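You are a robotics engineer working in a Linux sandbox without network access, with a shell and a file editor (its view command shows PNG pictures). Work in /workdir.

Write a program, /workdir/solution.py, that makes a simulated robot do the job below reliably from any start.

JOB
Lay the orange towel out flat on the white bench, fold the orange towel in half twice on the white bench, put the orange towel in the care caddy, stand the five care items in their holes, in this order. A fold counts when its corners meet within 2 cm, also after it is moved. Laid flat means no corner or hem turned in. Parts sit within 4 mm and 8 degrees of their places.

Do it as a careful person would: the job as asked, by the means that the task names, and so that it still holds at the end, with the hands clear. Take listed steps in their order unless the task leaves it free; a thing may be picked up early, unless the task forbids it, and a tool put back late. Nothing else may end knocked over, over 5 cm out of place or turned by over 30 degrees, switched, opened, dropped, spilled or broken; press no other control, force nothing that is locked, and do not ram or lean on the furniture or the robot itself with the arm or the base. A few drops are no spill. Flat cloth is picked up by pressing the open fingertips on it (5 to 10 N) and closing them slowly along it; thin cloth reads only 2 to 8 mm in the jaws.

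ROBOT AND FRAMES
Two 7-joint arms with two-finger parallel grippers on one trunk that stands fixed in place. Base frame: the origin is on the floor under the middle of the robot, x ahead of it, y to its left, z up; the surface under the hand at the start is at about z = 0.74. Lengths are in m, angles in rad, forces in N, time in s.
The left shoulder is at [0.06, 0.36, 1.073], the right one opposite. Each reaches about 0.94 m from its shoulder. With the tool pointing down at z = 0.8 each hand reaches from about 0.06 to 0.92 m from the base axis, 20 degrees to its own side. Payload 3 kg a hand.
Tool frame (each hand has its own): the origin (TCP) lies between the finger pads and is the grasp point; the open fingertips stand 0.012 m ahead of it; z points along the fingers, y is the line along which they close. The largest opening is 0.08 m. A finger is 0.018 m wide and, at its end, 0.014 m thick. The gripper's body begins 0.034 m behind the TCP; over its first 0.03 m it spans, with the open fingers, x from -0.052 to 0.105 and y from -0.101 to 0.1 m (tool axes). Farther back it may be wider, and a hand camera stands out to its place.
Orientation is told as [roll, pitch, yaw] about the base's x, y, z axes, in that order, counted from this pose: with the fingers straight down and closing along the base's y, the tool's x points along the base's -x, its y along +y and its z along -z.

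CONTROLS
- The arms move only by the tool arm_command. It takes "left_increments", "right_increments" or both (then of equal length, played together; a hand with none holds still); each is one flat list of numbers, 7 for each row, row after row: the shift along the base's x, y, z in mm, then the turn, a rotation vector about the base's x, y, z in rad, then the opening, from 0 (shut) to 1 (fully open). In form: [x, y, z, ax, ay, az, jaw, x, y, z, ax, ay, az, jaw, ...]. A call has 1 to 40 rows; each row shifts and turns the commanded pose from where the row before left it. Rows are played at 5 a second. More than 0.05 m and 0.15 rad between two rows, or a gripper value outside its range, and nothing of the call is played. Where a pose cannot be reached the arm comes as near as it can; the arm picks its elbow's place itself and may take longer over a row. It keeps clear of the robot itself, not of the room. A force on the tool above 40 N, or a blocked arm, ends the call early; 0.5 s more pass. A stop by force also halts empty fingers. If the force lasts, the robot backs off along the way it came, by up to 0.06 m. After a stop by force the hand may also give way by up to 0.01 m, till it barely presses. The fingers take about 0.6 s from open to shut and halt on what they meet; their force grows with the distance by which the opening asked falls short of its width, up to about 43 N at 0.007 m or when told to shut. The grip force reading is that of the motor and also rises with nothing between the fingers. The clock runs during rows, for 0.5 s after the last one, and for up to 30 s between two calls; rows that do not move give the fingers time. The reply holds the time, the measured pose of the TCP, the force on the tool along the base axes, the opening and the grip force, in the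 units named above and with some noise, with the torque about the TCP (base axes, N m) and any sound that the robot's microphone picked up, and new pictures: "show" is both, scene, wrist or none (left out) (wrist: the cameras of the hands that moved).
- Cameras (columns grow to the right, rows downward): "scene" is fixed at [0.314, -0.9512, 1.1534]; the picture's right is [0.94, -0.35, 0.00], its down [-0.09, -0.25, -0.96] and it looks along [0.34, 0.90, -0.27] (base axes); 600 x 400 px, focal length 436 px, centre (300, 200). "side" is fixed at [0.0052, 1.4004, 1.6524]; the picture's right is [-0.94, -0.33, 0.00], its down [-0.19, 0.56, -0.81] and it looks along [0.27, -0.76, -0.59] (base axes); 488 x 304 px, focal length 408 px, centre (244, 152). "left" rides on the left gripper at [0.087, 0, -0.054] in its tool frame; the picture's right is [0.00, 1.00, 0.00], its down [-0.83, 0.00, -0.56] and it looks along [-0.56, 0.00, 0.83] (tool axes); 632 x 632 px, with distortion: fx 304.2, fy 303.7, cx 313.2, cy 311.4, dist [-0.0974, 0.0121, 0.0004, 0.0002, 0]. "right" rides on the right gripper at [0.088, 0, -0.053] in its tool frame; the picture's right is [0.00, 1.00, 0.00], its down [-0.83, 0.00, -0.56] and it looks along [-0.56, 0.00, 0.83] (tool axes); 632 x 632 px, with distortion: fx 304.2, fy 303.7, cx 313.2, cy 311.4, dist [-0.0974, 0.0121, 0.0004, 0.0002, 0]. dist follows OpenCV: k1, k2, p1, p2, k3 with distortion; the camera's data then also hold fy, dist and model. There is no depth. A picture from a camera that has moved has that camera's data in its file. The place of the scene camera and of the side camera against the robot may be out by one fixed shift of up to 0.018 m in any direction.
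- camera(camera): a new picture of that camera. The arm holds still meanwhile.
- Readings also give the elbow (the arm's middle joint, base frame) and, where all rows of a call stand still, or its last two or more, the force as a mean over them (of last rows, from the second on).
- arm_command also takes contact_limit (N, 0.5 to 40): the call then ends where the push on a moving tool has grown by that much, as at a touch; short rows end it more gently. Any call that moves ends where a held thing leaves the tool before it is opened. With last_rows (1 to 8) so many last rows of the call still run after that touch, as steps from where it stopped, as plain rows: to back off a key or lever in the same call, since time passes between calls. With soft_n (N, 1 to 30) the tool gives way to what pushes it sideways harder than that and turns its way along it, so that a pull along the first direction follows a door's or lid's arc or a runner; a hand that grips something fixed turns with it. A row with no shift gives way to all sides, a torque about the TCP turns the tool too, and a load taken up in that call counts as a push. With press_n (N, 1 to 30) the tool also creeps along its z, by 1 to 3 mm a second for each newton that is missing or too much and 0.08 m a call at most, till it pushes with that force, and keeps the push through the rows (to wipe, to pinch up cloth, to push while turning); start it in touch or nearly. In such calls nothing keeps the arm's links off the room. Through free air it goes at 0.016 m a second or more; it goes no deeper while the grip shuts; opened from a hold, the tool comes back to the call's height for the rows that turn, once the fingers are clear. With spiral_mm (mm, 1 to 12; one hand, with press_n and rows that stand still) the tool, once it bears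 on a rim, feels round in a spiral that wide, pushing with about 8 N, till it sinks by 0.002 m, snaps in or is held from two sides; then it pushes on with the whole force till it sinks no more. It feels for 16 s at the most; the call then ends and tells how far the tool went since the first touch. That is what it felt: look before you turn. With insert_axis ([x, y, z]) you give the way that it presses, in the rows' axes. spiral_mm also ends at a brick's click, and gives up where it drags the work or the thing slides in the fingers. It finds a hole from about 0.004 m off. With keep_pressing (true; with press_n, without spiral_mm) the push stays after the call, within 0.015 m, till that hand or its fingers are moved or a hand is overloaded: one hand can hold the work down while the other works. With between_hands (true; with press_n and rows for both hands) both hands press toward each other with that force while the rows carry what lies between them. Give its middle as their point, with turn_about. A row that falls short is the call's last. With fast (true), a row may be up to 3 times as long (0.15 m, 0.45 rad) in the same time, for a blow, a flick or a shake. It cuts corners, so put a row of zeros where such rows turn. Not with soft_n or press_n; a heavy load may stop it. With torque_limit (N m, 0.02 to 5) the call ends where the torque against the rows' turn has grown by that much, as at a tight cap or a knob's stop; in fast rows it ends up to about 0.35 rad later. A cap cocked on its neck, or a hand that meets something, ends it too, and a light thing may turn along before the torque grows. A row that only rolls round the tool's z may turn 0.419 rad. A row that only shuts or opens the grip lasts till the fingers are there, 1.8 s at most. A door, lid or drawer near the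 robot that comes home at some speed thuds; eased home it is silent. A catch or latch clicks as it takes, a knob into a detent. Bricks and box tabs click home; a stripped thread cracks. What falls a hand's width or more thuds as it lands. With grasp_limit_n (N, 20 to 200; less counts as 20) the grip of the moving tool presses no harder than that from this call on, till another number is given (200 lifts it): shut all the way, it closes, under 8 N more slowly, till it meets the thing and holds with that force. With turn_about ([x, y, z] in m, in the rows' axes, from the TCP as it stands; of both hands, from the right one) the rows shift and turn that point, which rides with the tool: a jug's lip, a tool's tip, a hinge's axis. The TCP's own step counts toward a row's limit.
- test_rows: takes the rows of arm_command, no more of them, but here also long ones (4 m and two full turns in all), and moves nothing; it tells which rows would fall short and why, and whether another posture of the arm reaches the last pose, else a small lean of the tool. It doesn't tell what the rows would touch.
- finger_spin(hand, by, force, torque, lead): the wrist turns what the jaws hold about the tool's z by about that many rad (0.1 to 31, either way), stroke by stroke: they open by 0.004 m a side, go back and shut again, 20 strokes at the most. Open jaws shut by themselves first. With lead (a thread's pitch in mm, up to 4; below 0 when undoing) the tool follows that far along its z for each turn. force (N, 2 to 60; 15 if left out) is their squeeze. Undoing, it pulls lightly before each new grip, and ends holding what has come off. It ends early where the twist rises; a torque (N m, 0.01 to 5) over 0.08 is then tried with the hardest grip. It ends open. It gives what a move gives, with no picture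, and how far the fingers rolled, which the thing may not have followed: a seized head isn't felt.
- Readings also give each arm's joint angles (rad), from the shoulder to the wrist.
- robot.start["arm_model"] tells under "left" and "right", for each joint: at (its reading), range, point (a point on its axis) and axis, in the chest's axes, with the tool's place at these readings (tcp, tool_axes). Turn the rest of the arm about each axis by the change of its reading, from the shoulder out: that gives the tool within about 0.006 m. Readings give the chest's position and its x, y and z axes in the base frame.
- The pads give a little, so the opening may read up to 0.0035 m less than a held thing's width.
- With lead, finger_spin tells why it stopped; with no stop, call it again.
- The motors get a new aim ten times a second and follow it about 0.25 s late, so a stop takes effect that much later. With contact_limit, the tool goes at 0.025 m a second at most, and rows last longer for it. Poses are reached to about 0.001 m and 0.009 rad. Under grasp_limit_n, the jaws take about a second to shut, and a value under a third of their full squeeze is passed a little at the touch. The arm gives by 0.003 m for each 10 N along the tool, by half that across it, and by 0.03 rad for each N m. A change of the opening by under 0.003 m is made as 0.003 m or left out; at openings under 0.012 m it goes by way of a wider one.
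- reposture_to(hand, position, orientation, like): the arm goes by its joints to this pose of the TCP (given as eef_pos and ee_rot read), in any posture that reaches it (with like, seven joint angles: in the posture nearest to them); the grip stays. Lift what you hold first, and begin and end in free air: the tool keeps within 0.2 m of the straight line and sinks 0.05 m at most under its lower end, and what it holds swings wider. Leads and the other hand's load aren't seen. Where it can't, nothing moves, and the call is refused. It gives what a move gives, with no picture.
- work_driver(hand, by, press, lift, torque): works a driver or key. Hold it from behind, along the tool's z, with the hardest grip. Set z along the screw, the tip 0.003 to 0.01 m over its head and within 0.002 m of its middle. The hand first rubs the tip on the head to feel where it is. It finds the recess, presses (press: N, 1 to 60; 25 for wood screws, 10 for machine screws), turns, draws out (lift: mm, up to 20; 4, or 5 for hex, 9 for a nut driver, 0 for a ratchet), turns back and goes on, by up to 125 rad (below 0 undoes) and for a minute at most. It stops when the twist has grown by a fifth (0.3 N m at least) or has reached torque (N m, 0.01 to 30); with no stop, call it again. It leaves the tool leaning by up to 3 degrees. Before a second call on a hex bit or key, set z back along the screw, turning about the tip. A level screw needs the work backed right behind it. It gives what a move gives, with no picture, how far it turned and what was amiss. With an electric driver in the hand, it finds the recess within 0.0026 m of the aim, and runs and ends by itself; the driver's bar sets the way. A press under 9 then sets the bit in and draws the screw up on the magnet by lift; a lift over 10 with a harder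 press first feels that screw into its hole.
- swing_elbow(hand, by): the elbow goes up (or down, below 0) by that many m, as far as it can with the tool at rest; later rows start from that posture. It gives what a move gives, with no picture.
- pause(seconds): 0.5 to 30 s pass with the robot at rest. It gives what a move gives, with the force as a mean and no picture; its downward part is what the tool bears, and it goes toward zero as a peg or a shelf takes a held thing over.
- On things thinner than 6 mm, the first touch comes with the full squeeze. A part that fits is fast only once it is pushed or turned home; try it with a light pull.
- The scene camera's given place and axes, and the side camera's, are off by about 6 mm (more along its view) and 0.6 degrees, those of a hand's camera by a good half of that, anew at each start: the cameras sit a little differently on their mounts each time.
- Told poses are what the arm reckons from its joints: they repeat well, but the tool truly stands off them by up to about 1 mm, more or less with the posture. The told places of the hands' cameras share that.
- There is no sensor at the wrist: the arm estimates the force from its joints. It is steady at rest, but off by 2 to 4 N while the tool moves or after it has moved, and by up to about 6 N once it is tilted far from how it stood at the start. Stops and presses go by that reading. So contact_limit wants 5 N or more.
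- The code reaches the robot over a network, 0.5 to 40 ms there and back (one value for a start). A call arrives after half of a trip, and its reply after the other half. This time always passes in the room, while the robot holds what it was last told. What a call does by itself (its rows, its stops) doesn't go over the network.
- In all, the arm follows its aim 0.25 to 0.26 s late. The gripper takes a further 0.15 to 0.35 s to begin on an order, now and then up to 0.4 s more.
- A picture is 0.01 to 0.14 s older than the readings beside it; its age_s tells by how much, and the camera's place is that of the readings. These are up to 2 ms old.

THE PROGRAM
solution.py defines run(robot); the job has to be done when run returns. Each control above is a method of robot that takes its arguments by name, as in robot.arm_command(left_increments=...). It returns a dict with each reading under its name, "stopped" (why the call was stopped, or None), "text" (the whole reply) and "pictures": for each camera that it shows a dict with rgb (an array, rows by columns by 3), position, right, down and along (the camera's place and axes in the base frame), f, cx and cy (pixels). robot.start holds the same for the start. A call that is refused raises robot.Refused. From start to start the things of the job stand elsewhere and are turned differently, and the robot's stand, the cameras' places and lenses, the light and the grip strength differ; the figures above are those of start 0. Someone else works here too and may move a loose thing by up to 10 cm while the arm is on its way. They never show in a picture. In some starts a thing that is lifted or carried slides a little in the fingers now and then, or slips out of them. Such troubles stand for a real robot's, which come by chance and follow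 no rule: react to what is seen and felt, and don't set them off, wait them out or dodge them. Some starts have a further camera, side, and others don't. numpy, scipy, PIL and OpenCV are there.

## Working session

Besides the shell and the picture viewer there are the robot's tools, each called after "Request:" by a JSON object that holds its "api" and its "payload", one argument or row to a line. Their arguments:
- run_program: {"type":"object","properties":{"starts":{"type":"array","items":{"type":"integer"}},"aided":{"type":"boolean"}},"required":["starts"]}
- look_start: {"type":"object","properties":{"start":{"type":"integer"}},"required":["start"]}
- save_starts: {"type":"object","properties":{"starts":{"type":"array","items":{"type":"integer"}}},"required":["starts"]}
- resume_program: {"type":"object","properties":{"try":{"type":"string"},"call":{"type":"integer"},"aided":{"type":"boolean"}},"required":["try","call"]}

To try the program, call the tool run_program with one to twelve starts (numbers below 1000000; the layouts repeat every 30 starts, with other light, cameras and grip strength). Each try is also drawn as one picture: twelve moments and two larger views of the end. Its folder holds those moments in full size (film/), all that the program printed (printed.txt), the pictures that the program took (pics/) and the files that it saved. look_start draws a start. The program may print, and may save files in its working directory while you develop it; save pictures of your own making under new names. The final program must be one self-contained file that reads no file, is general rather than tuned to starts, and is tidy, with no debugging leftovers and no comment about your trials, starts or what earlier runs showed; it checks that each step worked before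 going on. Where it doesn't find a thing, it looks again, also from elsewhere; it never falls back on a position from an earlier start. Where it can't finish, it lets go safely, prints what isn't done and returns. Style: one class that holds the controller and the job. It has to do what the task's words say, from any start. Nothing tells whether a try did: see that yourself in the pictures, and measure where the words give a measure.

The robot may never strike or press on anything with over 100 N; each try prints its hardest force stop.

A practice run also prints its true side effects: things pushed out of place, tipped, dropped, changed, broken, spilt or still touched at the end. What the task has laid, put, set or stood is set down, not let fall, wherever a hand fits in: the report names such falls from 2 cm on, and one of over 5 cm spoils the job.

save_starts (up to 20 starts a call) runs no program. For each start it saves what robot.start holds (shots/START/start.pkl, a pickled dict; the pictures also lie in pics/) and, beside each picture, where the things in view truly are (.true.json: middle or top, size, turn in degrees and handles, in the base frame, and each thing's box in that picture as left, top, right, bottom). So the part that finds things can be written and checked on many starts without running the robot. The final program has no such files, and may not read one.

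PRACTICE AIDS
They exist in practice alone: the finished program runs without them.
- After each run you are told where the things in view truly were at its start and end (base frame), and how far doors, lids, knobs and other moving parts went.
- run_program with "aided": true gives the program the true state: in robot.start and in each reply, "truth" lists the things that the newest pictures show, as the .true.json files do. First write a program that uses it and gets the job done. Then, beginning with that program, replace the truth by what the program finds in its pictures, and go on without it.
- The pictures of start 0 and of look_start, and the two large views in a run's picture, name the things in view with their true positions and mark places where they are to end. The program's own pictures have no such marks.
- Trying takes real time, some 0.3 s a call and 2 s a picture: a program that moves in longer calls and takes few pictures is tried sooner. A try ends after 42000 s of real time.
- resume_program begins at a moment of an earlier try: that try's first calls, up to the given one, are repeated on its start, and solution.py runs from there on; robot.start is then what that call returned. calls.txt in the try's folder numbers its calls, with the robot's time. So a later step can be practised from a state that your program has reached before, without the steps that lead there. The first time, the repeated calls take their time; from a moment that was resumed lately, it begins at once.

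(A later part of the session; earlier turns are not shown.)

```bash
cd /workdir; python3 - <<'E'
import json,pickle,glob,os
for s in range(20):
    d=pickle.load(open(f'shots/{s}/start.pkl','rb'))
    t=json.load(open(f'shots/{s}/pics/000_scene.true.json'))['things']
    print('==',s,list(d['pictures']),d['left_eef_pos'],d['right_eef_pos'],d['chest position'],d['pictures']['scene']['position'])
    for x in t:
        print('   ',x['name'],x.get('centre',x.get('top')),x.get('size'),x.get('yaw'),x.get('own_corners',''),x.get('lies_open',''))
E
python3 -c "import cv2,scipy,numpy;print(cv2.__version__,scipy.__version__,numpy.__version__)"; which gcc g++ cc; python3 -c "import torch" ; python3 -c "import matplotlib"; python3 -c "import sklearn"
```

```text
== 0 ['scene', 'right', 'left', 'side'] [0.523, 0.3734, 1.0849] [0.4976, -0.1267, 1.0176] [-0.0, -0.0001, 1.0729] [ 0.314  -0.9512  1.1534]
    orange towel [0.44, -0.198, 0.761] None None [[0.451, -0.31, 0.747], [0.416, -0.243, 0.741], [0.533, -0.151, 0.754], [0.415, -0.204, 0.741]] 0.19
    white bench [0.64, 0.179, 0.74] [1.154, 0.78] 90.0  
    care caddy [0.415, 0.154, 0.744] [0.226, 0.246] 90.0  
    green solution bottle [0.492, 0.349, 0.794] [0.036, 0.036, 0.092] -90.0  
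    mini whitener bottle [0.306, 0.349, 0.788] [0.027, 0.027, 0.08] -90.0  
    round dauber brush [0.552, 0.349, 0.79] [0.021, 0.021, 0.085] -90.0  
    suede eraser [0.428, 0.349, 0.779] [0.023, 0.023, 0.062] -90.0  
    cedar block [0.366, 0.349, 0.775] [0.032, 0.032, 0.055] -90.0  
    stock board [0.43, 0.349, 0.744] [0.09, 0.3, 0.008] -90.0  
    care caddy [0.445, 0.154, 0.758] [0.236, 0.316, 0.036] -90.0  
    folded grey shorts [0.436, 0.579, 0.764] [0.317, 0.278, 0.016] -89.0  
    folded black shorts [0.428, 0.576, 0.748] [0.317, 0.278, 0.016] -91.0  
== 1 ['scene', 'right', 'left', 'side'] [0.5255, 0.2435, 1.0784] [0.5342, -0.2903, 1.0819] [0.0001, 0.0, 1.0729] [ 0.1033 -0.9345  1.2299]
    orange towel [0.44, -0.277, 0.762] None None [[0.516, -0.359, 0.751], [0.44, -0.328, 0.741], [0.47, -0.169, 0.741], [0.424, -0.34, 0.745]] 0.16
    white bench [0.64, 0.079, 0.74] [1.154, 0.78] 90.0  
    care caddy [0.415, 0.054, 0.744] [0.226, 0.246] 90.0  
    green solution bottle [0.492, 0.249, 0.794] [0.036, 0.036, 0.092] -90.0  
    mini whitener bottle [0.306, 0.249, 0.788] [0.027, 0.027, 0.08] -90.0  
    round dauber brush [0.552, 0.249, 0.79] [0.021, 0.021, 0.085] -90.0  
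    suede eraser [0.428, 0.249, 0.779] [0.023, 0.023, 0.062] -90.0  
    cedar block [0.366, 0.249, 0.775] [0.032, 0.032, 0.055] -90.0  
    stock board [0.43, 0.249, 0.744] [0.09, 0.3, 0.008] -90.0  
    care caddy [0.445, 0.054, 0.758] [0.236, 0.316, 0.036] -90.0  
    folded grey shorts [0.436, 0.479, 0.764] [0.317, 0.278, 0.016] -89.0  
    folded black shorts [0.428, 0.476, 0.748] [0.317, 0.278, 0.016] -91.0  
== 2 ['scene', 'right', 'left', 'side'] [0.6339, 0.1649, 1.0529] [0.5148, -0.3354, 0.9987] [0.0, 0.0002, 1.073] [0.3957 1.0777 1.233 ]
    orange towel [0.547, -0.396, 0.761] None None [[0.556, -0.505, 0.747], [0.524, -0.436, 0.741], [0.602, -0.331, 0.771], [0.499, -0.419, 0.741]] 0.24
    white bench [0.69, -0.021, 0.74] [1.154, 0.78] 90.0  
    care caddy [0.465, -0.046, 0.744] [0.226, 0.246] 90.0  
    green solution bottle [0.542, 0.149, 0.794] [0.036, 0.036, 0.092] -90.0  
    mini whitener bottle [0.356, 0.149, 0.788] [0.027, 0.027, 0.08] -90.0  
    round dauber brush [0.602, 0.149, 0.79] [0.021, 0.021, 0.085] -90.0  
    suede eraser [0.491, 0.152, 0.779] [0.023, 0.023, 0.062] -153.0  
    cedar block [0.416, 0.149, 0.775] [0.032, 0.032, 0.055] -90.0  
    stock board [0.48, 0.149, 0.744] [0.09, 0.3, 0.008] -90.0  
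    care caddy [0.495, -0.046, 0.758] [0.236, 0.316, 0.036] -90.0  
    folded grey shorts [0.486, 0.379, 0.764] [0.317, 0.278, 0.016] -89.0  
    folded black shorts [0.478, 0.376, 0.748] [0.317, 0.278, 0.016] -91.0  
    blue work shorts [0.912, 0.333, 0.768] None None [[0.957, 0.286, 0.741], [0.944, 0.395, 0.741], [0.962, 0.384, 0.764], [1.0, 0.332, 0.743]] 0.24
== 3 ['scene', 'right', 'left', 'side'] [0.5824, 0.185, 1.0896] [0.5546, -0.2609, 1.0241] [0.0, 0.0, 1.0731] [0.0072 0.9335 1.3714]
    orange towel [0.416, -0.301, 0.764] None None [[0.49, -0.395, 0.753], [0.424, -0.368, 0.742], [0.441, -0.169, 0.741], [0.397, -0.345, 0.741]] 0.18
    white bench [0.64, 0.029, 0.74] [1.154, 0.78] 90.0  
    care caddy [0.415, 0.004, 0.744] [0.226, 0.246] 90.0  
    green solution bottle [0.492, 0.199, 0.794] [0.036, 0.036, 0.092] -90.0  
    mini whitener bottle [0.306, 0.199, 0.788] [0.027, 0.027, 0.08] -90.0  
    round dauber brush [0.552, 0.199, 0.79] [0.021, 0.021, 0.085] -90.0  
    suede eraser [0.441, 0.197, 0.779] [0.023, 0.023, 0.062] 171.0  
    cedar block [0.366, 0.199, 0.775] [0.032, 0.032, 0.055] -90.0  
    stock board [0.43, 0.199, 0.744] [0.09, 0.3, 0.008] -90.0  
    care caddy [0.445, 0.004, 0.758] [0.236, 0.316, 0.036] -90.0  
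    folded grey shorts [0.436, 0.429, 0.764] [0.317, 0.278, 0.016] -89.0  
== 4 ['scene', 'right', 'left', 'side'] [0.5244, 0.3589, 1.0221] [0.5512, -0.1634, 1.0269] [-0.0, -0.0, 1.0731] [ 0.4512 -0.9847  1.0971]
    orange towel [0.442, -0.175, 0.763] None None [[0.517, -0.247, 0.748], [0.443, -0.202, 0.741], [0.473, -0.061, 0.757], [0.424, -0.243, 0.744]] 0.17
    white bench [0.64, 0.179, 0.74] [1.154, 0.78] 90.0  
    care caddy [0.415, 0.154, 0.744] [0.226, 0.246] 90.0  
    green solution bottle [0.492, 0.349, 0.794] [0.036, 0.036, 0.092] -90.0  
    mini whitener bottle [0.283, 0.355, 0.788] [0.027, 0.027, 0.08] 175.0  
    round dauber brush [0.552, 0.349, 0.79] [0.021, 0.021, 0.085] -90.0  
    suede eraser [0.428, 0.349, 0.779] [0.023, 0.023, 0.062] -90.0  
    cedar block [0.366, 0.349, 0.775] [0.032, 0.032, 0.055] -90.0  
    stock board [0.43, 0.349, 0.744] [0.09, 0.3, 0.008] -90.0  
    care caddy [0.445, 0.154, 0.758] [0.236, 0.316, 0.036] -90.0  
    folded grey shorts [0.436, 0.579, 0.764] [0.317, 0.278, 0.016] -89.0  
    folded black shorts [0.428, 0.576, 0.748] [0.317, 0.278, 0.016] -91.0  
== 5 ['scene', 'right', 'left', 'side'] [0.5652, 0.2111, 1.0304] [0.5186, -0.1822, 1.0643] [-0.0002, 0.0001, 1.0729] [ 0.4999 -1.0198  1.309 ]
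    orange towel [0.523, -0.303, 0.763] None None [[0.546, -0.403, 0.749], [0.485, -0.353, 0.741], [0.599, -0.171, 0.761], [0.484, -0.339, 0.741]] 0.24
    white bench [0.64, 0.079, 0.74] [1.154, 0.78] 90.0  
    care caddy [0.415, 0.054, 0.744] [0.226, 0.246] 90.0  
    green solution bottle [0.492, 0.249, 0.794] [0.036, 0.036, 0.092] -90.0  
    mini whitener bottle [0.285, 0.225, 0.788] [0.027, 0.027, 0.08] 162.0  
    round dauber brush [0.552, 0.249, 0.79] [0.021, 0.021, 0.085] -90.0  
    suede eraser [0.414, 0.258, 0.779] [0.023, 0.023, 0.062] -70.0  
    cedar block [0.366, 0.249, 0.775] [0.032, 0.032, 0.055] -90.0  
    stock board [0.43, 0.249, 0.744] [0.09, 0.3, 0.008] -90.0  
    care caddy [0.445, 0.054, 0.758] [0.236, 0.316, 0.036] -90.0  
    folded grey shorts [0.436, 0.479, 0.764] [0.317, 0.278, 0.016] -89.0  
    folded black shorts [0.428, 0.476, 0.748] [0.317, 0.278, 0.016] -91.0  
== 6 ['scene', 'right', 'left', 'side'] [0.4537, 0.2511, 1.0102] [0.4913, -0.1594, 0.991] [0.0002, 0.0001, 1.0731] [0.2202 1.2478 1.2823]
    orange towel [0.435, -0.168, 0.762] None None [[0.5, -0.262, 0.747], [0.428, -0.226, 0.741], [0.477, -0.081, 0.76], [0.421, -0.173, 0.741]] 0.2
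    white bench [0.64, 0.179, 0.74] [1.154, 0.78] 90.0  
    care caddy [0.415, 0.154, 0.744] [0.226, 0.246] 90.0  
    green solution bottle [0.492, 0.349, 0.794] [0.036, 0.036, 0.092] -90.0  
    mini whitener bottle [0.255, 0.273, 0.753] [0.027, 0.027, 0.08] 139.0  
    round dauber brush [0.552, 0.349, 0.79] [0.021, 0.021, 0.085] -90.0  
    suede eraser [0.428, 0.349, 0.779] [0.023, 0.023, 0.062] -90.0  
    cedar block [0.366, 0.349, 0.775] [0.032, 0.032, 0.055] -90.0  
    care caddy [0.445, 0.154, 0.758] [0.236, 0.316, 0.036] -90.0  
    stock board [0.43, 0.349, 0.744] [0.09, 0.3, 0.008] -90.0  
    folded grey shorts [0.436, 0.579, 0.764] [0.317, 0.278, 0.016] -89.0  
    folded black shorts [0.428, 0.576, 0.748] [0.317, 0.278, 0.016] -91.0  
== 7 ['scene', 'right', 'left', 'side'] [0.5435, 0.2216, 1.0485] [0.5473, -0.2671, 0.9917] [0.0001, -0.0002, 1.0731] [0.081  1.0333 1.3575]
    orange towel [0.521, -0.251, 0.764] None None [[0.569, -0.359, 0.744], [0.511, -0.312, 0.741], [0.572, -0.198, 0.745], [0.501, -0.292, 0.741]] 0.19
    white bench [0.64, 0.079, 0.74] [1.154, 0.78] 90.0  
    care caddy [0.415, 0.054, 0.744] [0.226, 0.246] 90.0  
    green solution bottle [0.492, 0.249, 0.794] [0.036, 0.036, 0.092] -90.0  
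    mini whitener bottle [0.306, 0.249, 0.788] [0.027, 0.027, 0.08] -90.0  
    round dauber brush [0.552, 0.249, 0.79] [0.021, 0.021, 0.085] -90.0  
    suede eraser [0.416, 0.247, 0.779] [0.023, 0.023, 0.062] 123.0  
    cedar block [0.366, 0.249, 0.775] [0.032, 0.032, 0.055] -90.0  
    stock board [0.43, 0.249, 0.744] [0.09, 0.3, 0.008] -90.0  
    care caddy [0.445, 0.054, 0.758] [0.236, 0.316, 0.036] -90.0  
    folded grey shorts [0.436, 0.479, 0.764] [0.317, 0.278, 0.016] -89.0  
    folded black shorts [0.428, 0.476, 0.748] [0.317, 0.278, 0.016] -91.0  
== 8 ['scene', 'right', 'left', 'side'] [0.5351, 0.2125, 1.0739] [0.665, -0.1953, 1.0133] [-0.0001, -0.0002, 1.0729] [ 0.1159 -0.9021  1.0984]
    orange towel [0.543, -0.207, 0.761] None None [[0.625, -0.29, 0.753], [0.555, -0.27, 0.743], [0.586, -0.169, 0.758], [0.526, -0.26, 0.741]] 0.21
    white bench [0.69, 0.129, 0.74] [1.154, 0.78] 90.0  
    care caddy [0.465, 0.104, 0.744] [0.226, 0.246] 90.0  
    green solution bottle [0.542, 0.299, 0.794] [0.036, 0.036, 0.092] -90.0  
    mini whitener bottle [0.356, 0.299, 0.788] [0.027, 0.027, 0.08] -90.0  
    round dauber brush [0.602, 0.299, 0.79] [0.021, 0.021, 0.085] -90.0  
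    suede eraser [0.478, 0.299, 0.779] [0.023, 0.023, 0.062] -90.0  
    cedar block [0.416, 0.299, 0.775] [0.032, 0.032, 0.055] -90.0  
    care caddy [0.495, 0.104, 0.758] [0.236, 0.316, 0.036] -90.0  
    stock board [0.48, 0.299, 0.744] [0.09, 0.3, 0.008] -90.0  
== 9 ['scene', 'right', 'left', 'side'] [0.5949, 0.2996, 1.043] [0.5359, -0.1848, 0.9829] [0.0001, -0.0, 1.073] [0.1402 1.0727 1.3353]
    orange towel [0.484, -0.299, 0.761] None None [[0.514, -0.404, 0.753], [0.458, -0.339, 0.741], [0.578, -0.239, 0.741], [0.428, -0.313, 0.741]] 0.18
    white bench [0.64, 0.079, 0.74] [1.154, 0.78] 90.0  
    care caddy [0.415, 0.054, 0.744] [0.226, 0.246] 90.0  
    green solution bottle [0.492, 0.249, 0.794] [0.036, 0.036, 0.092] -90.0  
    mini whitener bottle [0.306, 0.249, 0.788] [0.027, 0.027, 0.08] -90.0  
    round dauber brush [0.552, 0.249, 0.79] [0.021, 0.021, 0.085] -90.0  
    suede eraser [0.447, 0.246, 0.779] [0.023, 0.023, 0.062] 13.0  
    cedar block [0.366, 0.249, 0.775] [0.032, 0.032, 0.055] -90.0  
    care caddy [0.445, 0.054, 0.758] [0.236, 0.316, 0.036] -90.0  
    stock board [0.43, 0.249, 0.744] [0.09, 0.3, 0.008] -90.0  
    folded grey shorts [0.436, 0.479, 0.764] [0.317, 0.278, 0.016] -89.0  
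    folded black shorts [0.428, 0.476, 0.748] [0.317, 0.278, 0.016] -91.0  
    blue work shorts [0.862, 0.433, 0.768] None None [[0.907, 0.386, 0.741], [0.894, 0.494, 0.741], [0.912, 0.484, 0.764], [0.949, 0.432, 0.743]] 0.24
== 10 ['scene', 'right', 'left', 'side'] [0.6021, 0.1807, 1.0826] [0.4501, -0.3232, 1.0411] [0.0, 0.0, 1.0731] [ 0.7045 -1.1465  1.232 ]
    orange towel [0.576, -0.363, 0.762] None None [[0.627, -0.463, 0.745], [0.567, -0.425, 0.741], [0.592, -0.228, 0.755], [0.555, -0.412, 0.761]] 0.23
    white bench [0.69, -0.021, 0.74] [1.154, 0.78] 90.0  
    care caddy [0.465, -0.046, 0.744] [0.226, 0.246] 90.0  
    green solution bottle [0.542, 0.149, 0.794] [0.036, 0.036, 0.092] -90.0  
    mini whitener bottle [0.335, 0.105, 0.788] [0.027, 0.027, 0.08] 180.0  
    round dauber brush [0.602, 0.149, 0.79] [0.021, 0.021, 0.085] -90.0  
    suede eraser [0.478, 0.149, 0.779] [0.023, 0.023, 0.062] -90.0  
    cedar block [0.416, 0.149, 0.775] [0.032, 0.032, 0.055] -90.0  
    stock board [0.48, 0.149, 0.744] [0.09, 0.3, 0.008] -90.0  
    folded grey shorts [0.486, 0.379, 0.764] [0.317, 0.278, 0.016] -89.0  
    care caddy [0.495, -0.046, 0.758] [0.236, 0.316, 0.036] -90.0  
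    folded black shorts [0.478, 0.376, 0.748] [0.317, 0.278, 0.016] -91.0  
== 11 ['scene', 'right', 'left', 'side'] [0.4324, 0.2964, 1.0889] [0.6621, -0.1116, 1.0737] [0.0001, -0.0, 1.0731] [ 0.1553 -0.9127  1.1043]
    orange towel [0.483, -0.123, 0.762] None None [[0.549, -0.209, 0.751], [0.485, -0.181, 0.741], [0.541, -0.049, 0.741], [0.451, -0.185, 0.741]] 0.18
    white bench [0.64, 0.179, 0.74] [1.154, 0.78] 90.0  
    care caddy [0.415, 0.154, 0.744] [0.226, 0.246] 90.0  
    green solution bottle [0.492, 0.349, 0.794] [0.036, 0.036, 0.092] -90.0  
    mini whitener bottle [0.306, 0.349, 0.788] [0.027, 0.027, 0.08] -90.0  
    round dauber brush [0.552, 0.349, 0.79] [0.021, 0.021, 0.085] -90.0  
    suede eraser [0.428, 0.349, 0.779] [0.023, 0.023, 0.062] -90.0  
    cedar block [0.366, 0.349, 0.775] [0.032, 0.032, 0.055] -90.0  
    stock board [0.43, 0.349, 0.744] [0.09, 0.3, 0.008] -90.0  
    care caddy [0.445, 0.154, 0.758] [0.236, 0.316, 0.036] -90.0  
    folded grey shorts [0.436, 0.579, 0.764] [0.317, 0.278, 0.016] -89.0  
== 12 ['scene', 'right', 'left', 'side'] [0.6699, 0.1627, 1.0666] [0.4576, -0.2538, 1.0707] [0.0001, -0.0, 1.073] [0.5378 1.1855 1.0862]
    orange towel [0.528, -0.317, 0.761] None None [[0.596, -0.402, 0.75], [0.532, -0.385, 0.741], [0.583, -0.241, 0.741], [0.498, -0.347, 0.741]] 0.18
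    white bench [0.64, 0.029, 0.74] [1.154, 0.78] 90.0  
    care caddy [0.415, 0.004, 0.744] [0.226, 0.246] 90.0  
    green solution bottle [0.492, 0.199, 0.794] [0.036, 0.036, 0.092] -90.0  
    mini whitener bottle [0.306, 0.199, 0.788] [0.027, 0.027, 0.08] -90.0  
    round dauber brush [0.552, 0.199, 0.79] [0.021, 0.021, 0.085] -90.0  
    suede eraser [0.413, 0.202, 0.779] [0.023, 0.023, 0.062] -177.0  
    cedar block [0.366, 0.199, 0.775] [0.032, 0.032, 0.055] -90.0  
    care caddy [0.445, 0.004, 0.758] [0.236, 0.316, 0.036] -90.0  
    stock board [0.43, 0.199, 0.744] [0.09, 0.3, 0.008] -90.0  
    blue work shorts [0.863, 0.383, 0.768] None None [[0.907, 0.336, 0.741], [0.894, 0.444, 0.741], [0.912, 0.434, 0.764], [0.95, 0.381, 0.743]] 0.24
== 13 ['scene', 'right', 'left', 'side'] [0.6131, 0.1271, 0.986] [0.5822, -0.3549, 1.0269] [-0.0002, 0.0, 1.0732] [ 0.192  -1.0459  1.3099]
    orange towel [0.525, -0.383, 0.76] None None [[0.595, -0.49, 0.743], [0.531, -0.451, 0.741], [0.456, -0.201, 0.741], [0.512, -0.395, 0.741]] 0.28
    white bench [0.64, -0.021, 0.74] [1.154, 0.78] 90.0  
    care caddy [0.415, -0.046, 0.744] [0.226, 0.246] 90.0  
    green solution bottle [0.492, 0.149, 0.794] [0.036, 0.036, 0.092] -90.0  
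    mini whitener bottle [0.285, 0.151, 0.788] [0.027, 0.027, 0.08] 26.0  
    round dauber brush [0.552, 0.149, 0.79] [0.021, 0.021, 0.085] -90.0  
    suede eraser [0.428, 0.149, 0.779] [0.023, 0.023, 0.062] -90.0  
    cedar block [0.366, 0.149, 0.775] [0.032, 0.032, 0.055] -90.0  
    stock board [0.43, 0.149, 0.744] [0.09, 0.3, 0.008] -90.0  
    care caddy [0.445, -0.046, 0.758] [0.236, 0.316, 0.036] -90.0  
    folded grey shorts [0.436, 0.379, 0.764] [0.317, 0.278, 0.016] -89.0  
    blue work shorts [0.862, 0.333, 0.768] None None [[0.907, 0.286, 0.741], [0.894, 0.394, 0.741], [0.912, 0.384, 0.764], [0.95, 0.332, 0.743]] 0.24
    folded black shorts [0.428, 0.376, 0.748] [0.317, 0.278, 0.016] -91.0  
== 14 ['scene', 'right', 'left', 'side'] [0.4528, 0.2575, 0.9992] [0.653, -0.1967, 1.0853] [0.0, 0.0, 1.073] [0.5088 1.2514 1.2286]
    orange towel [0.579, -0.236, 0.764] None None [[0.638, -0.328, 0.756], [0.583, -0.293, 0.741], [0.638, -0.18, 0.741], [0.552, -0.272, 0.768]] 0.17
    white bench [0.69, 0.129, 0.74] [1.154, 0.78] 90.0  
    care caddy [0.465, 0.104, 0.744] [0.226, 0.246] 90.0  
    green solution bottle [0.542, 0.299, 0.794] [0.036, 0.036, 0.092] -90.0  
    mini whitener bottle [0.356, 0.299, 0.788] [0.027, 0.027, 0.08] -90.0  
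    round dauber brush [0.602, 0.299, 0.79] [0.021, 0.021, 0.085] -90.0  
    suede eraser [0.432, 0.308, 0.779] [0.023, 0.023, 0.062] -179.0  
    cedar block [0.332, 0.256, 0.775] [0.032, 0.032, 0.055] -2.0  
    stock board [0.48, 0.299, 0.744] [0.09, 0.3, 0.008] -90.0  
    care caddy [0.495, 0.104, 0.758] [0.236, 0.316, 0.036] -90.0  
    folded grey shorts [0.486, 0.529, 0.764] [0.317, 0.278, 0.016] -89.0  
    folded black shorts [0.478, 0.526, 0.748] [0.317, 0.278, 0.016] -91.0  
== 15 ['scene', 'right', 'left', 'side'] [0.4774, 0.2909, 1.039] [0.5364, -0.1226, 0.9812] [0.0, -0.0001, 1.0732] [ 0.308  -0.9519  1.1438]
    orange towel [0.489, -0.197, 0.761] None None [[0.533, -0.306, 0.743], [0.489, -0.242, 0.741], [0.571, -0.13, 0.774], [0.429, -0.191, 0.741]] 0.24
    white bench [0.64, 0.179, 0.74] [1.154, 0.78] 90.0  
    care caddy [0.415, 0.154, 0.744] [0.226, 0.246] 90.0  
    green solution bottle [0.492, 0.349, 0.794] [0.036, 0.036, 0.092] -90.0  
    mini whitener bottle [0.306, 0.349, 0.788] [0.027, 0.027, 0.08] -90.0  
    round dauber brush [0.552, 0.349, 0.79] [0.021, 0.021, 0.085] -90.0  
    suede eraser [0.428, 0.349, 0.779] [0.023, 0.023, 0.062] -90.0  
    cedar block [0.366, 0.349, 0.775] [0.032, 0.032, 0.055] -90.0  
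    stock board [0.43, 0.349, 0.744] [0.09, 0.3, 0.008] -90.0  
    care caddy [0.445, 0.154, 0.758] [0.236, 0.316, 0.036] -90.0  
    folded grey shorts [0.436, 0.579, 0.764] [0.317, 0.278, 0.016] -89.0  
    folded black shorts [0.428, 0.576, 0.748] [0.317, 0.278, 0.016] -91.0  
== 16 ['scene', 'right', 'left', 'side'] [0.5715, 0.1492, 0.9818] [0.4666, -0.2697, 1.0383] [-0.0001, -0.0001, 1.0731] [ 0.5672 -1.1278  1.2893]
    orange towel [0.563, -0.342, 0.762] None None [[0.613, -0.438, 0.741], [0.534, -0.395, 0.741], [0.616, -0.251, 0.774], [0.528, -0.396, 0.741]] 0.2
    white bench [0.69, -0.021, 0.74] [1.154, 0.78] 90.0  
    care caddy [0.465, -0.046, 0.744] [0.226, 0.246] 90.0  
    green solution bottle [0.542, 0.149, 0.794] [0.036, 0.036, 0.092] -90.0  
    mini whitener bottle [0.356, 0.149, 0.788] [0.027, 0.027, 0.08] -90.0  
    round dauber brush [0.602, 0.149, 0.79] [0.021, 0.021, 0.085] -90.0  
    suede eraser [0.478, 0.149, 0.779] [0.023, 0.023, 0.062] -90.0  
    cedar block [0.416, 0.149, 0.775] [0.032, 0.032, 0.055] -90.0  
    stock board [0.48, 0.149, 0.744] [0.09, 0.3, 0.008] -90.0  
    care caddy [0.495, -0.046, 0.758] [0.236, 0.316, 0.036] -90.0  
    folded grey shorts [0.486, 0.379, 0.764] [0.317, 0.278, 0.016] -89.0  
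    folded black shorts [0.478, 0.376, 0.748] [0.317, 0.278, 0.016] -91.0  
    blue work shorts [0.913, 0.333, 0.768] None None [[0.957, 0.286, 0.741], [0.944, 0.394, 0.741], [0.962, 0.384, 0.764], [1.0, 0.331, 0.743]] 0.24
== 17 ['scene', 'right', 'left', 'side'] [0.6026, 0.2602, 1.0872] [0.5615, -0.3279, 1.0421] [-0.0001, 0.0001, 1.0729] [ 0.4224 -1.0403  1.2102]
    orange towel [0.442, -0.274, 0.762] None None [[0.457, -0.382, 0.753], [0.419, -0.308, 0.741], [0.556, -0.217, 0.741], [0.381, -0.28, 0.751]] 0.17
    white bench [0.64, 0.079, 0.74] [1.154, 0.78] 90.0  
    care caddy [0.415, 0.054, 0.744] [0.226, 0.246] 90.0  
    green solution bottle [0.492, 0.249, 0.794] [0.036, 0.036, 0.092] -90.0  
    mini whitener bottle [0.306, 0.249, 0.788] [0.027, 0.027, 0.08] -90.0  
    round dauber brush [0.552, 0.249, 0.79] [0.021, 0.021, 0.085] -90.0  
    suede eraser [0.428, 0.249, 0.779] [0.023, 0.023, 0.062] -90.0  
    cedar block [0.366, 0.249, 0.775] [0.032, 0.032, 0.055] -90.0  
    stock board [0.43, 0.249, 0.744] [0.09, 0.3, 0.008] -90.0  
    care caddy [0.445, 0.054, 0.758] [0.236, 0.316, 0.036] -90.0  
    folded grey shorts [0.436, 0.479, 0.764] [0.317, 0.278, 0.016] -89.0  
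    folded black shorts [0.428, 0.476, 0.748] [0.317, 0.278, 0.016] -91.0  
    blue work shorts [0.863, 0.433, 0.768] None None [[0.907, 0.386, 0.741], [0.894, 0.494, 0.741], [0.912, 0.484, 0.764], [0.95, 0.431, 0.743]] 0.24
== 18 ['scene', 'right', 'left', 'side'] [0.4187, 0.311, 1.0801] [0.5489, -0.1032, 0.9894] [-0.0001, -0.0001, 1.0729] [0.88   1.2773 1.275 ]
    orange towel [0.589, -0.186, 0.759] None None [[0.625, -0.29, 0.741], [0.578, -0.236, 0.741], [0.672, -0.149, 0.755], [0.528, -0.164, 0.741]] 0.23
    white bench [0.69, 0.179, 0.74] [1.154, 0.78] 90.0  
    care caddy [0.465, 0.154, 0.744] [0.226, 0.246] 90.0  
    green solution bottle [0.542, 0.349, 0.794] [0.036, 0.036, 0.092] -90.0  
    mini whitener bottle [0.356, 0.349, 0.788] [0.027, 0.027, 0.08] -90.0  
    round dauber brush [0.602, 0.349, 0.79] [0.021, 0.021, 0.085] -90.0  
    suede eraser [0.478, 0.349, 0.779] [0.023, 0.023, 0.062] -90.0  
    cedar block [0.416, 0.349, 0.775] [0.032, 0.032, 0.055] -90.0  
    stock board [0.48, 0.349, 0.744] [0.09, 0.3, 0.008] -90.0  
    care caddy [0.495, 0.154, 0.758] [0.236, 0.316, 0.036] -90.0  
    folded grey shorts [0.486, 0.579, 0.764] [0.317, 0.278, 0.016] -89.0  
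    folded black shorts [0.478, 0.576, 0.748] [0.317, 0.278, 0.016] -91.0  
== 19 ['scene', 'right', 'left', 'side'] [0.5472, 0.3721, 1.0646] [0.6717, -0.1559, 1.0611] [0.0003, -0.0, 1.073] [ 0.2223 -0.882   1.2442]
    orange towel [0.521, -0.162, 0.762] None None [[0.539, -0.276, 0.741], [0.483, -0.215, 0.741], [0.596, -0.107, 0.764], [0.45, -0.154, 0.741]] 0.22
    white bench [0.69, 0.179, 0.74] [1.154, 0.78] 90.0  
    care caddy [0.465, 0.154, 0.744] [0.226, 0.246] 90.0  
    green solution bottle [0.542, 0.349, 0.794] [0.036, 0.036, 0.092] -90.0  
    mini whitener bottle [0.356, 0.349, 0.788] [0.027, 0.027, 0.08] -90.0  
    round dauber brush [0.602, 0.349, 0.79] [0.021, 0.021, 0.085] -90.0  
    suede eraser [0.478, 0.349, 0.779] [0.023, 0.023, 0.062] -90.0  
    cedar block [0.416, 0.349, 0.775] [0.032, 0.032, 0.055] -90.0  
    stock board [0.48, 0.349, 0.744] [0.09, 0.3, 0.008] -90.0  
    folded grey shorts [0.486, 0.579, 0.764] [0.317, 0.278, 0.016] -89.0  
    care caddy [0.495, 0.154, 0.758] [0.236, 0.316, 0.036] -90.0  
    folded black shorts [0.478, 0.576, 0.748] [0.317, 0.278, 0.016] -91.0  
4.12.0 1.16.1 2.3.5which: no gcc in (/usr/local/sbin:/usr/local/bin:/usr/sbin:/usr/bin:/sbin:/bin)
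which: no g++ in (/usr/local/sbin:/usr/local/bin:/usr/sbin:/usr/bin:/sbin:/bin)
which: no cc in (/usr/local/sbin:/usr/local/bin:/usr/sbin:/usr/bin:/sbin:/bin)
Traceback (most recent call last):
  File "<string>", line 1, in <module>
    import torch
ModuleNotFoundError: No module named 'torch'
Traceback (most recent call last):
  File "<string>", line 1, in <module>
    import matplotlib
ModuleNotFoundError: No module named 'matplotlib'
Traceback (most recent call last):
  File "<string>", line 1, in <module>
    import sklearn
ModuleNotFoundError: No module named 'sklearn'
```

```bash
cd /workdir; python3 - <<'E'
import json,pickle,glob,os
import numpy as np, cv2
for s in range(30):
    d=pickle.load(open(f'shots/{s}/start.pkl','rb'))
    t=json.load(open(f'shots/{s}/pics/000_scene.true.json'))['things']
    b=[x for x in t if x['name']=='white bench'][0]
    sb=[x for x in t if x['name']=='stock board'][0]
    tw=t[0]
    o=np.array(b['top'][:2])
    out=[]
    nom={'green solution bottle':(.062,0),'mini whitener bottle':(-.124,0),'round dauber brush':(.122,0),'suede eraser':(-.002,0),'cedar block':(-.064,0)}
    for x in t:
        if x['name'] in nom:
            r=np.array(x['centre'][:2])-np.array(sb['centre'][:2])
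            if np.abs(r-nom[x['name']]).max()>.002 or x['yaw']!=-90: out.append((x['name'][:8],r.round(3).tolist(),x['centre'][2],x['yaw'],x['tilt']))
    print(s,len(d['pictures']),o,np.round(np.array(tw['centre'][:2])-o,3),out)
def mont(cam,ss,w,cols):
    ims=[]
    for s in ss:
        d=pickle.load(open(f'shots/{s}/start.pkl','rb'))
        if cam not in d['pictures']: continue
        im=d['pictures'][cam]['rgb'][:,:,::-1].copy()
        im=cv2.resize(im,w,interpolation=cv2.INTER_AREA)
        cv2.putText(im,str(s),(5,20),0,.7,(0,0,255),2)
        ims.append(im)
    while len(ims)%cols: ims.append(np.zeros_like(ims[0]))
    return np.vstack([np.hstack(ims[i:i+cols]) for i in range(0,len(ims),cols)])
os.makedirs('v',exist_ok=True)
cv2.imwrite('v/m_right.png',mont('right',range(20),(380,380),5))
cv2.imwrite('v/m_left.png',mont('left',range(20),(380,380),5))
cv2.imwrite('v/m_scene.png',mont('scene',range(16),(480,320),4))
E
```

```text
0 4 [0.64  0.179] [-0.2   -0.377] []
1 4 [0.64  0.079] [-0.2   -0.356] []
2 4 [ 0.69  -0.021] [-0.143 -0.375] [('suede er', [0.011, 0.003], 0.779, -153.0, 0)]
3 4 [0.64  0.029] [-0.224 -0.33 ] [('suede er', [0.011, -0.002], 0.779, 171.0, 0)]
4 4 [0.64  0.179] [-0.198 -0.354] [('mini whi', [-0.147, 0.006], 0.788, 175.0, 0)]
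5 4 [0.64  0.079] [-0.117 -0.382] [('mini whi', [-0.145, -0.024], 0.788, 162.0, 0), ('suede er', [-0.016, 0.009], 0.779, -70.0, 0)]
6 4 [0.64  0.179] [-0.205 -0.347] [('mini whi', [-0.175, -0.076], 0.753, 139.0, 90)]
7 4 [0.64  0.079] [-0.119 -0.33 ] [('suede er', [-0.014, -0.002], 0.779, 123.0, 0)]
8 4 [0.69  0.129] [-0.147 -0.336] []
9 4 [0.64  0.079] [-0.156 -0.378] [('suede er', [0.017, -0.003], 0.779, 13.0, 0)]
10 4 [ 0.69  -0.021] [-0.114 -0.342] [('mini whi', [-0.145, -0.044], 0.788, 180.0, 0)]
11 4 [0.64  0.179] [-0.157 -0.302] []
12 4 [0.64  0.029] [-0.112 -0.346] [('suede er', [-0.017, 0.003], 0.779, -177.0, 0)]
13 4 [ 0.64  -0.021] [-0.115 -0.362] [('mini whi', [-0.145, 0.002], 0.788, 26.0, 0)]
14 4 [0.69  0.129] [-0.111 -0.365] [('suede er', [-0.048, 0.009], 0.779, -179.0, 0), ('cedar bl', [-0.148, -0.043], 0.775, -2.0, 0)]
15 4 [0.64  0.179] [-0.151 -0.376] []
16 4 [ 0.69  -0.021] [-0.127 -0.321] []
17 4 [0.64  0.079] [-0.198 -0.353] []
18 4 [0.69  0.179] [-0.101 -0.365] []
19 4 [0.69  0.179] [-0.169 -0.341] []
20 4 [0.74  0.029] [-0.099 -0.391] []
21 4 [0.69  0.129] [-0.094 -0.349] []
22 4 [0.69  0.129] [-0.124 -0.378] []
23 4 [0.69  0.129] [-0.164 -0.334] [('mini whi', [-0.14, 0.011], 0.788, 91.0, 0), ('cedar bl', [-0.085, 0.003], 0.775, -62.0, 0)]
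24 4 [0.64  0.079] [-0.197 -0.369] []
25 4 [0.64  0.179] [-0.193 -0.349] [('mini whi', [-0.134, 0.006], 0.788, 101.0, 0)]
26 4 [0.64  0.179] [-0.112 -0.314] []
27 4 [0.64  0.079] [-0.178 -0.321] []
28 4 [0.69  0.129] [-0.168 -0.377] []
29 4 [0.64  0.079] [-0.227 -0.349] []
```

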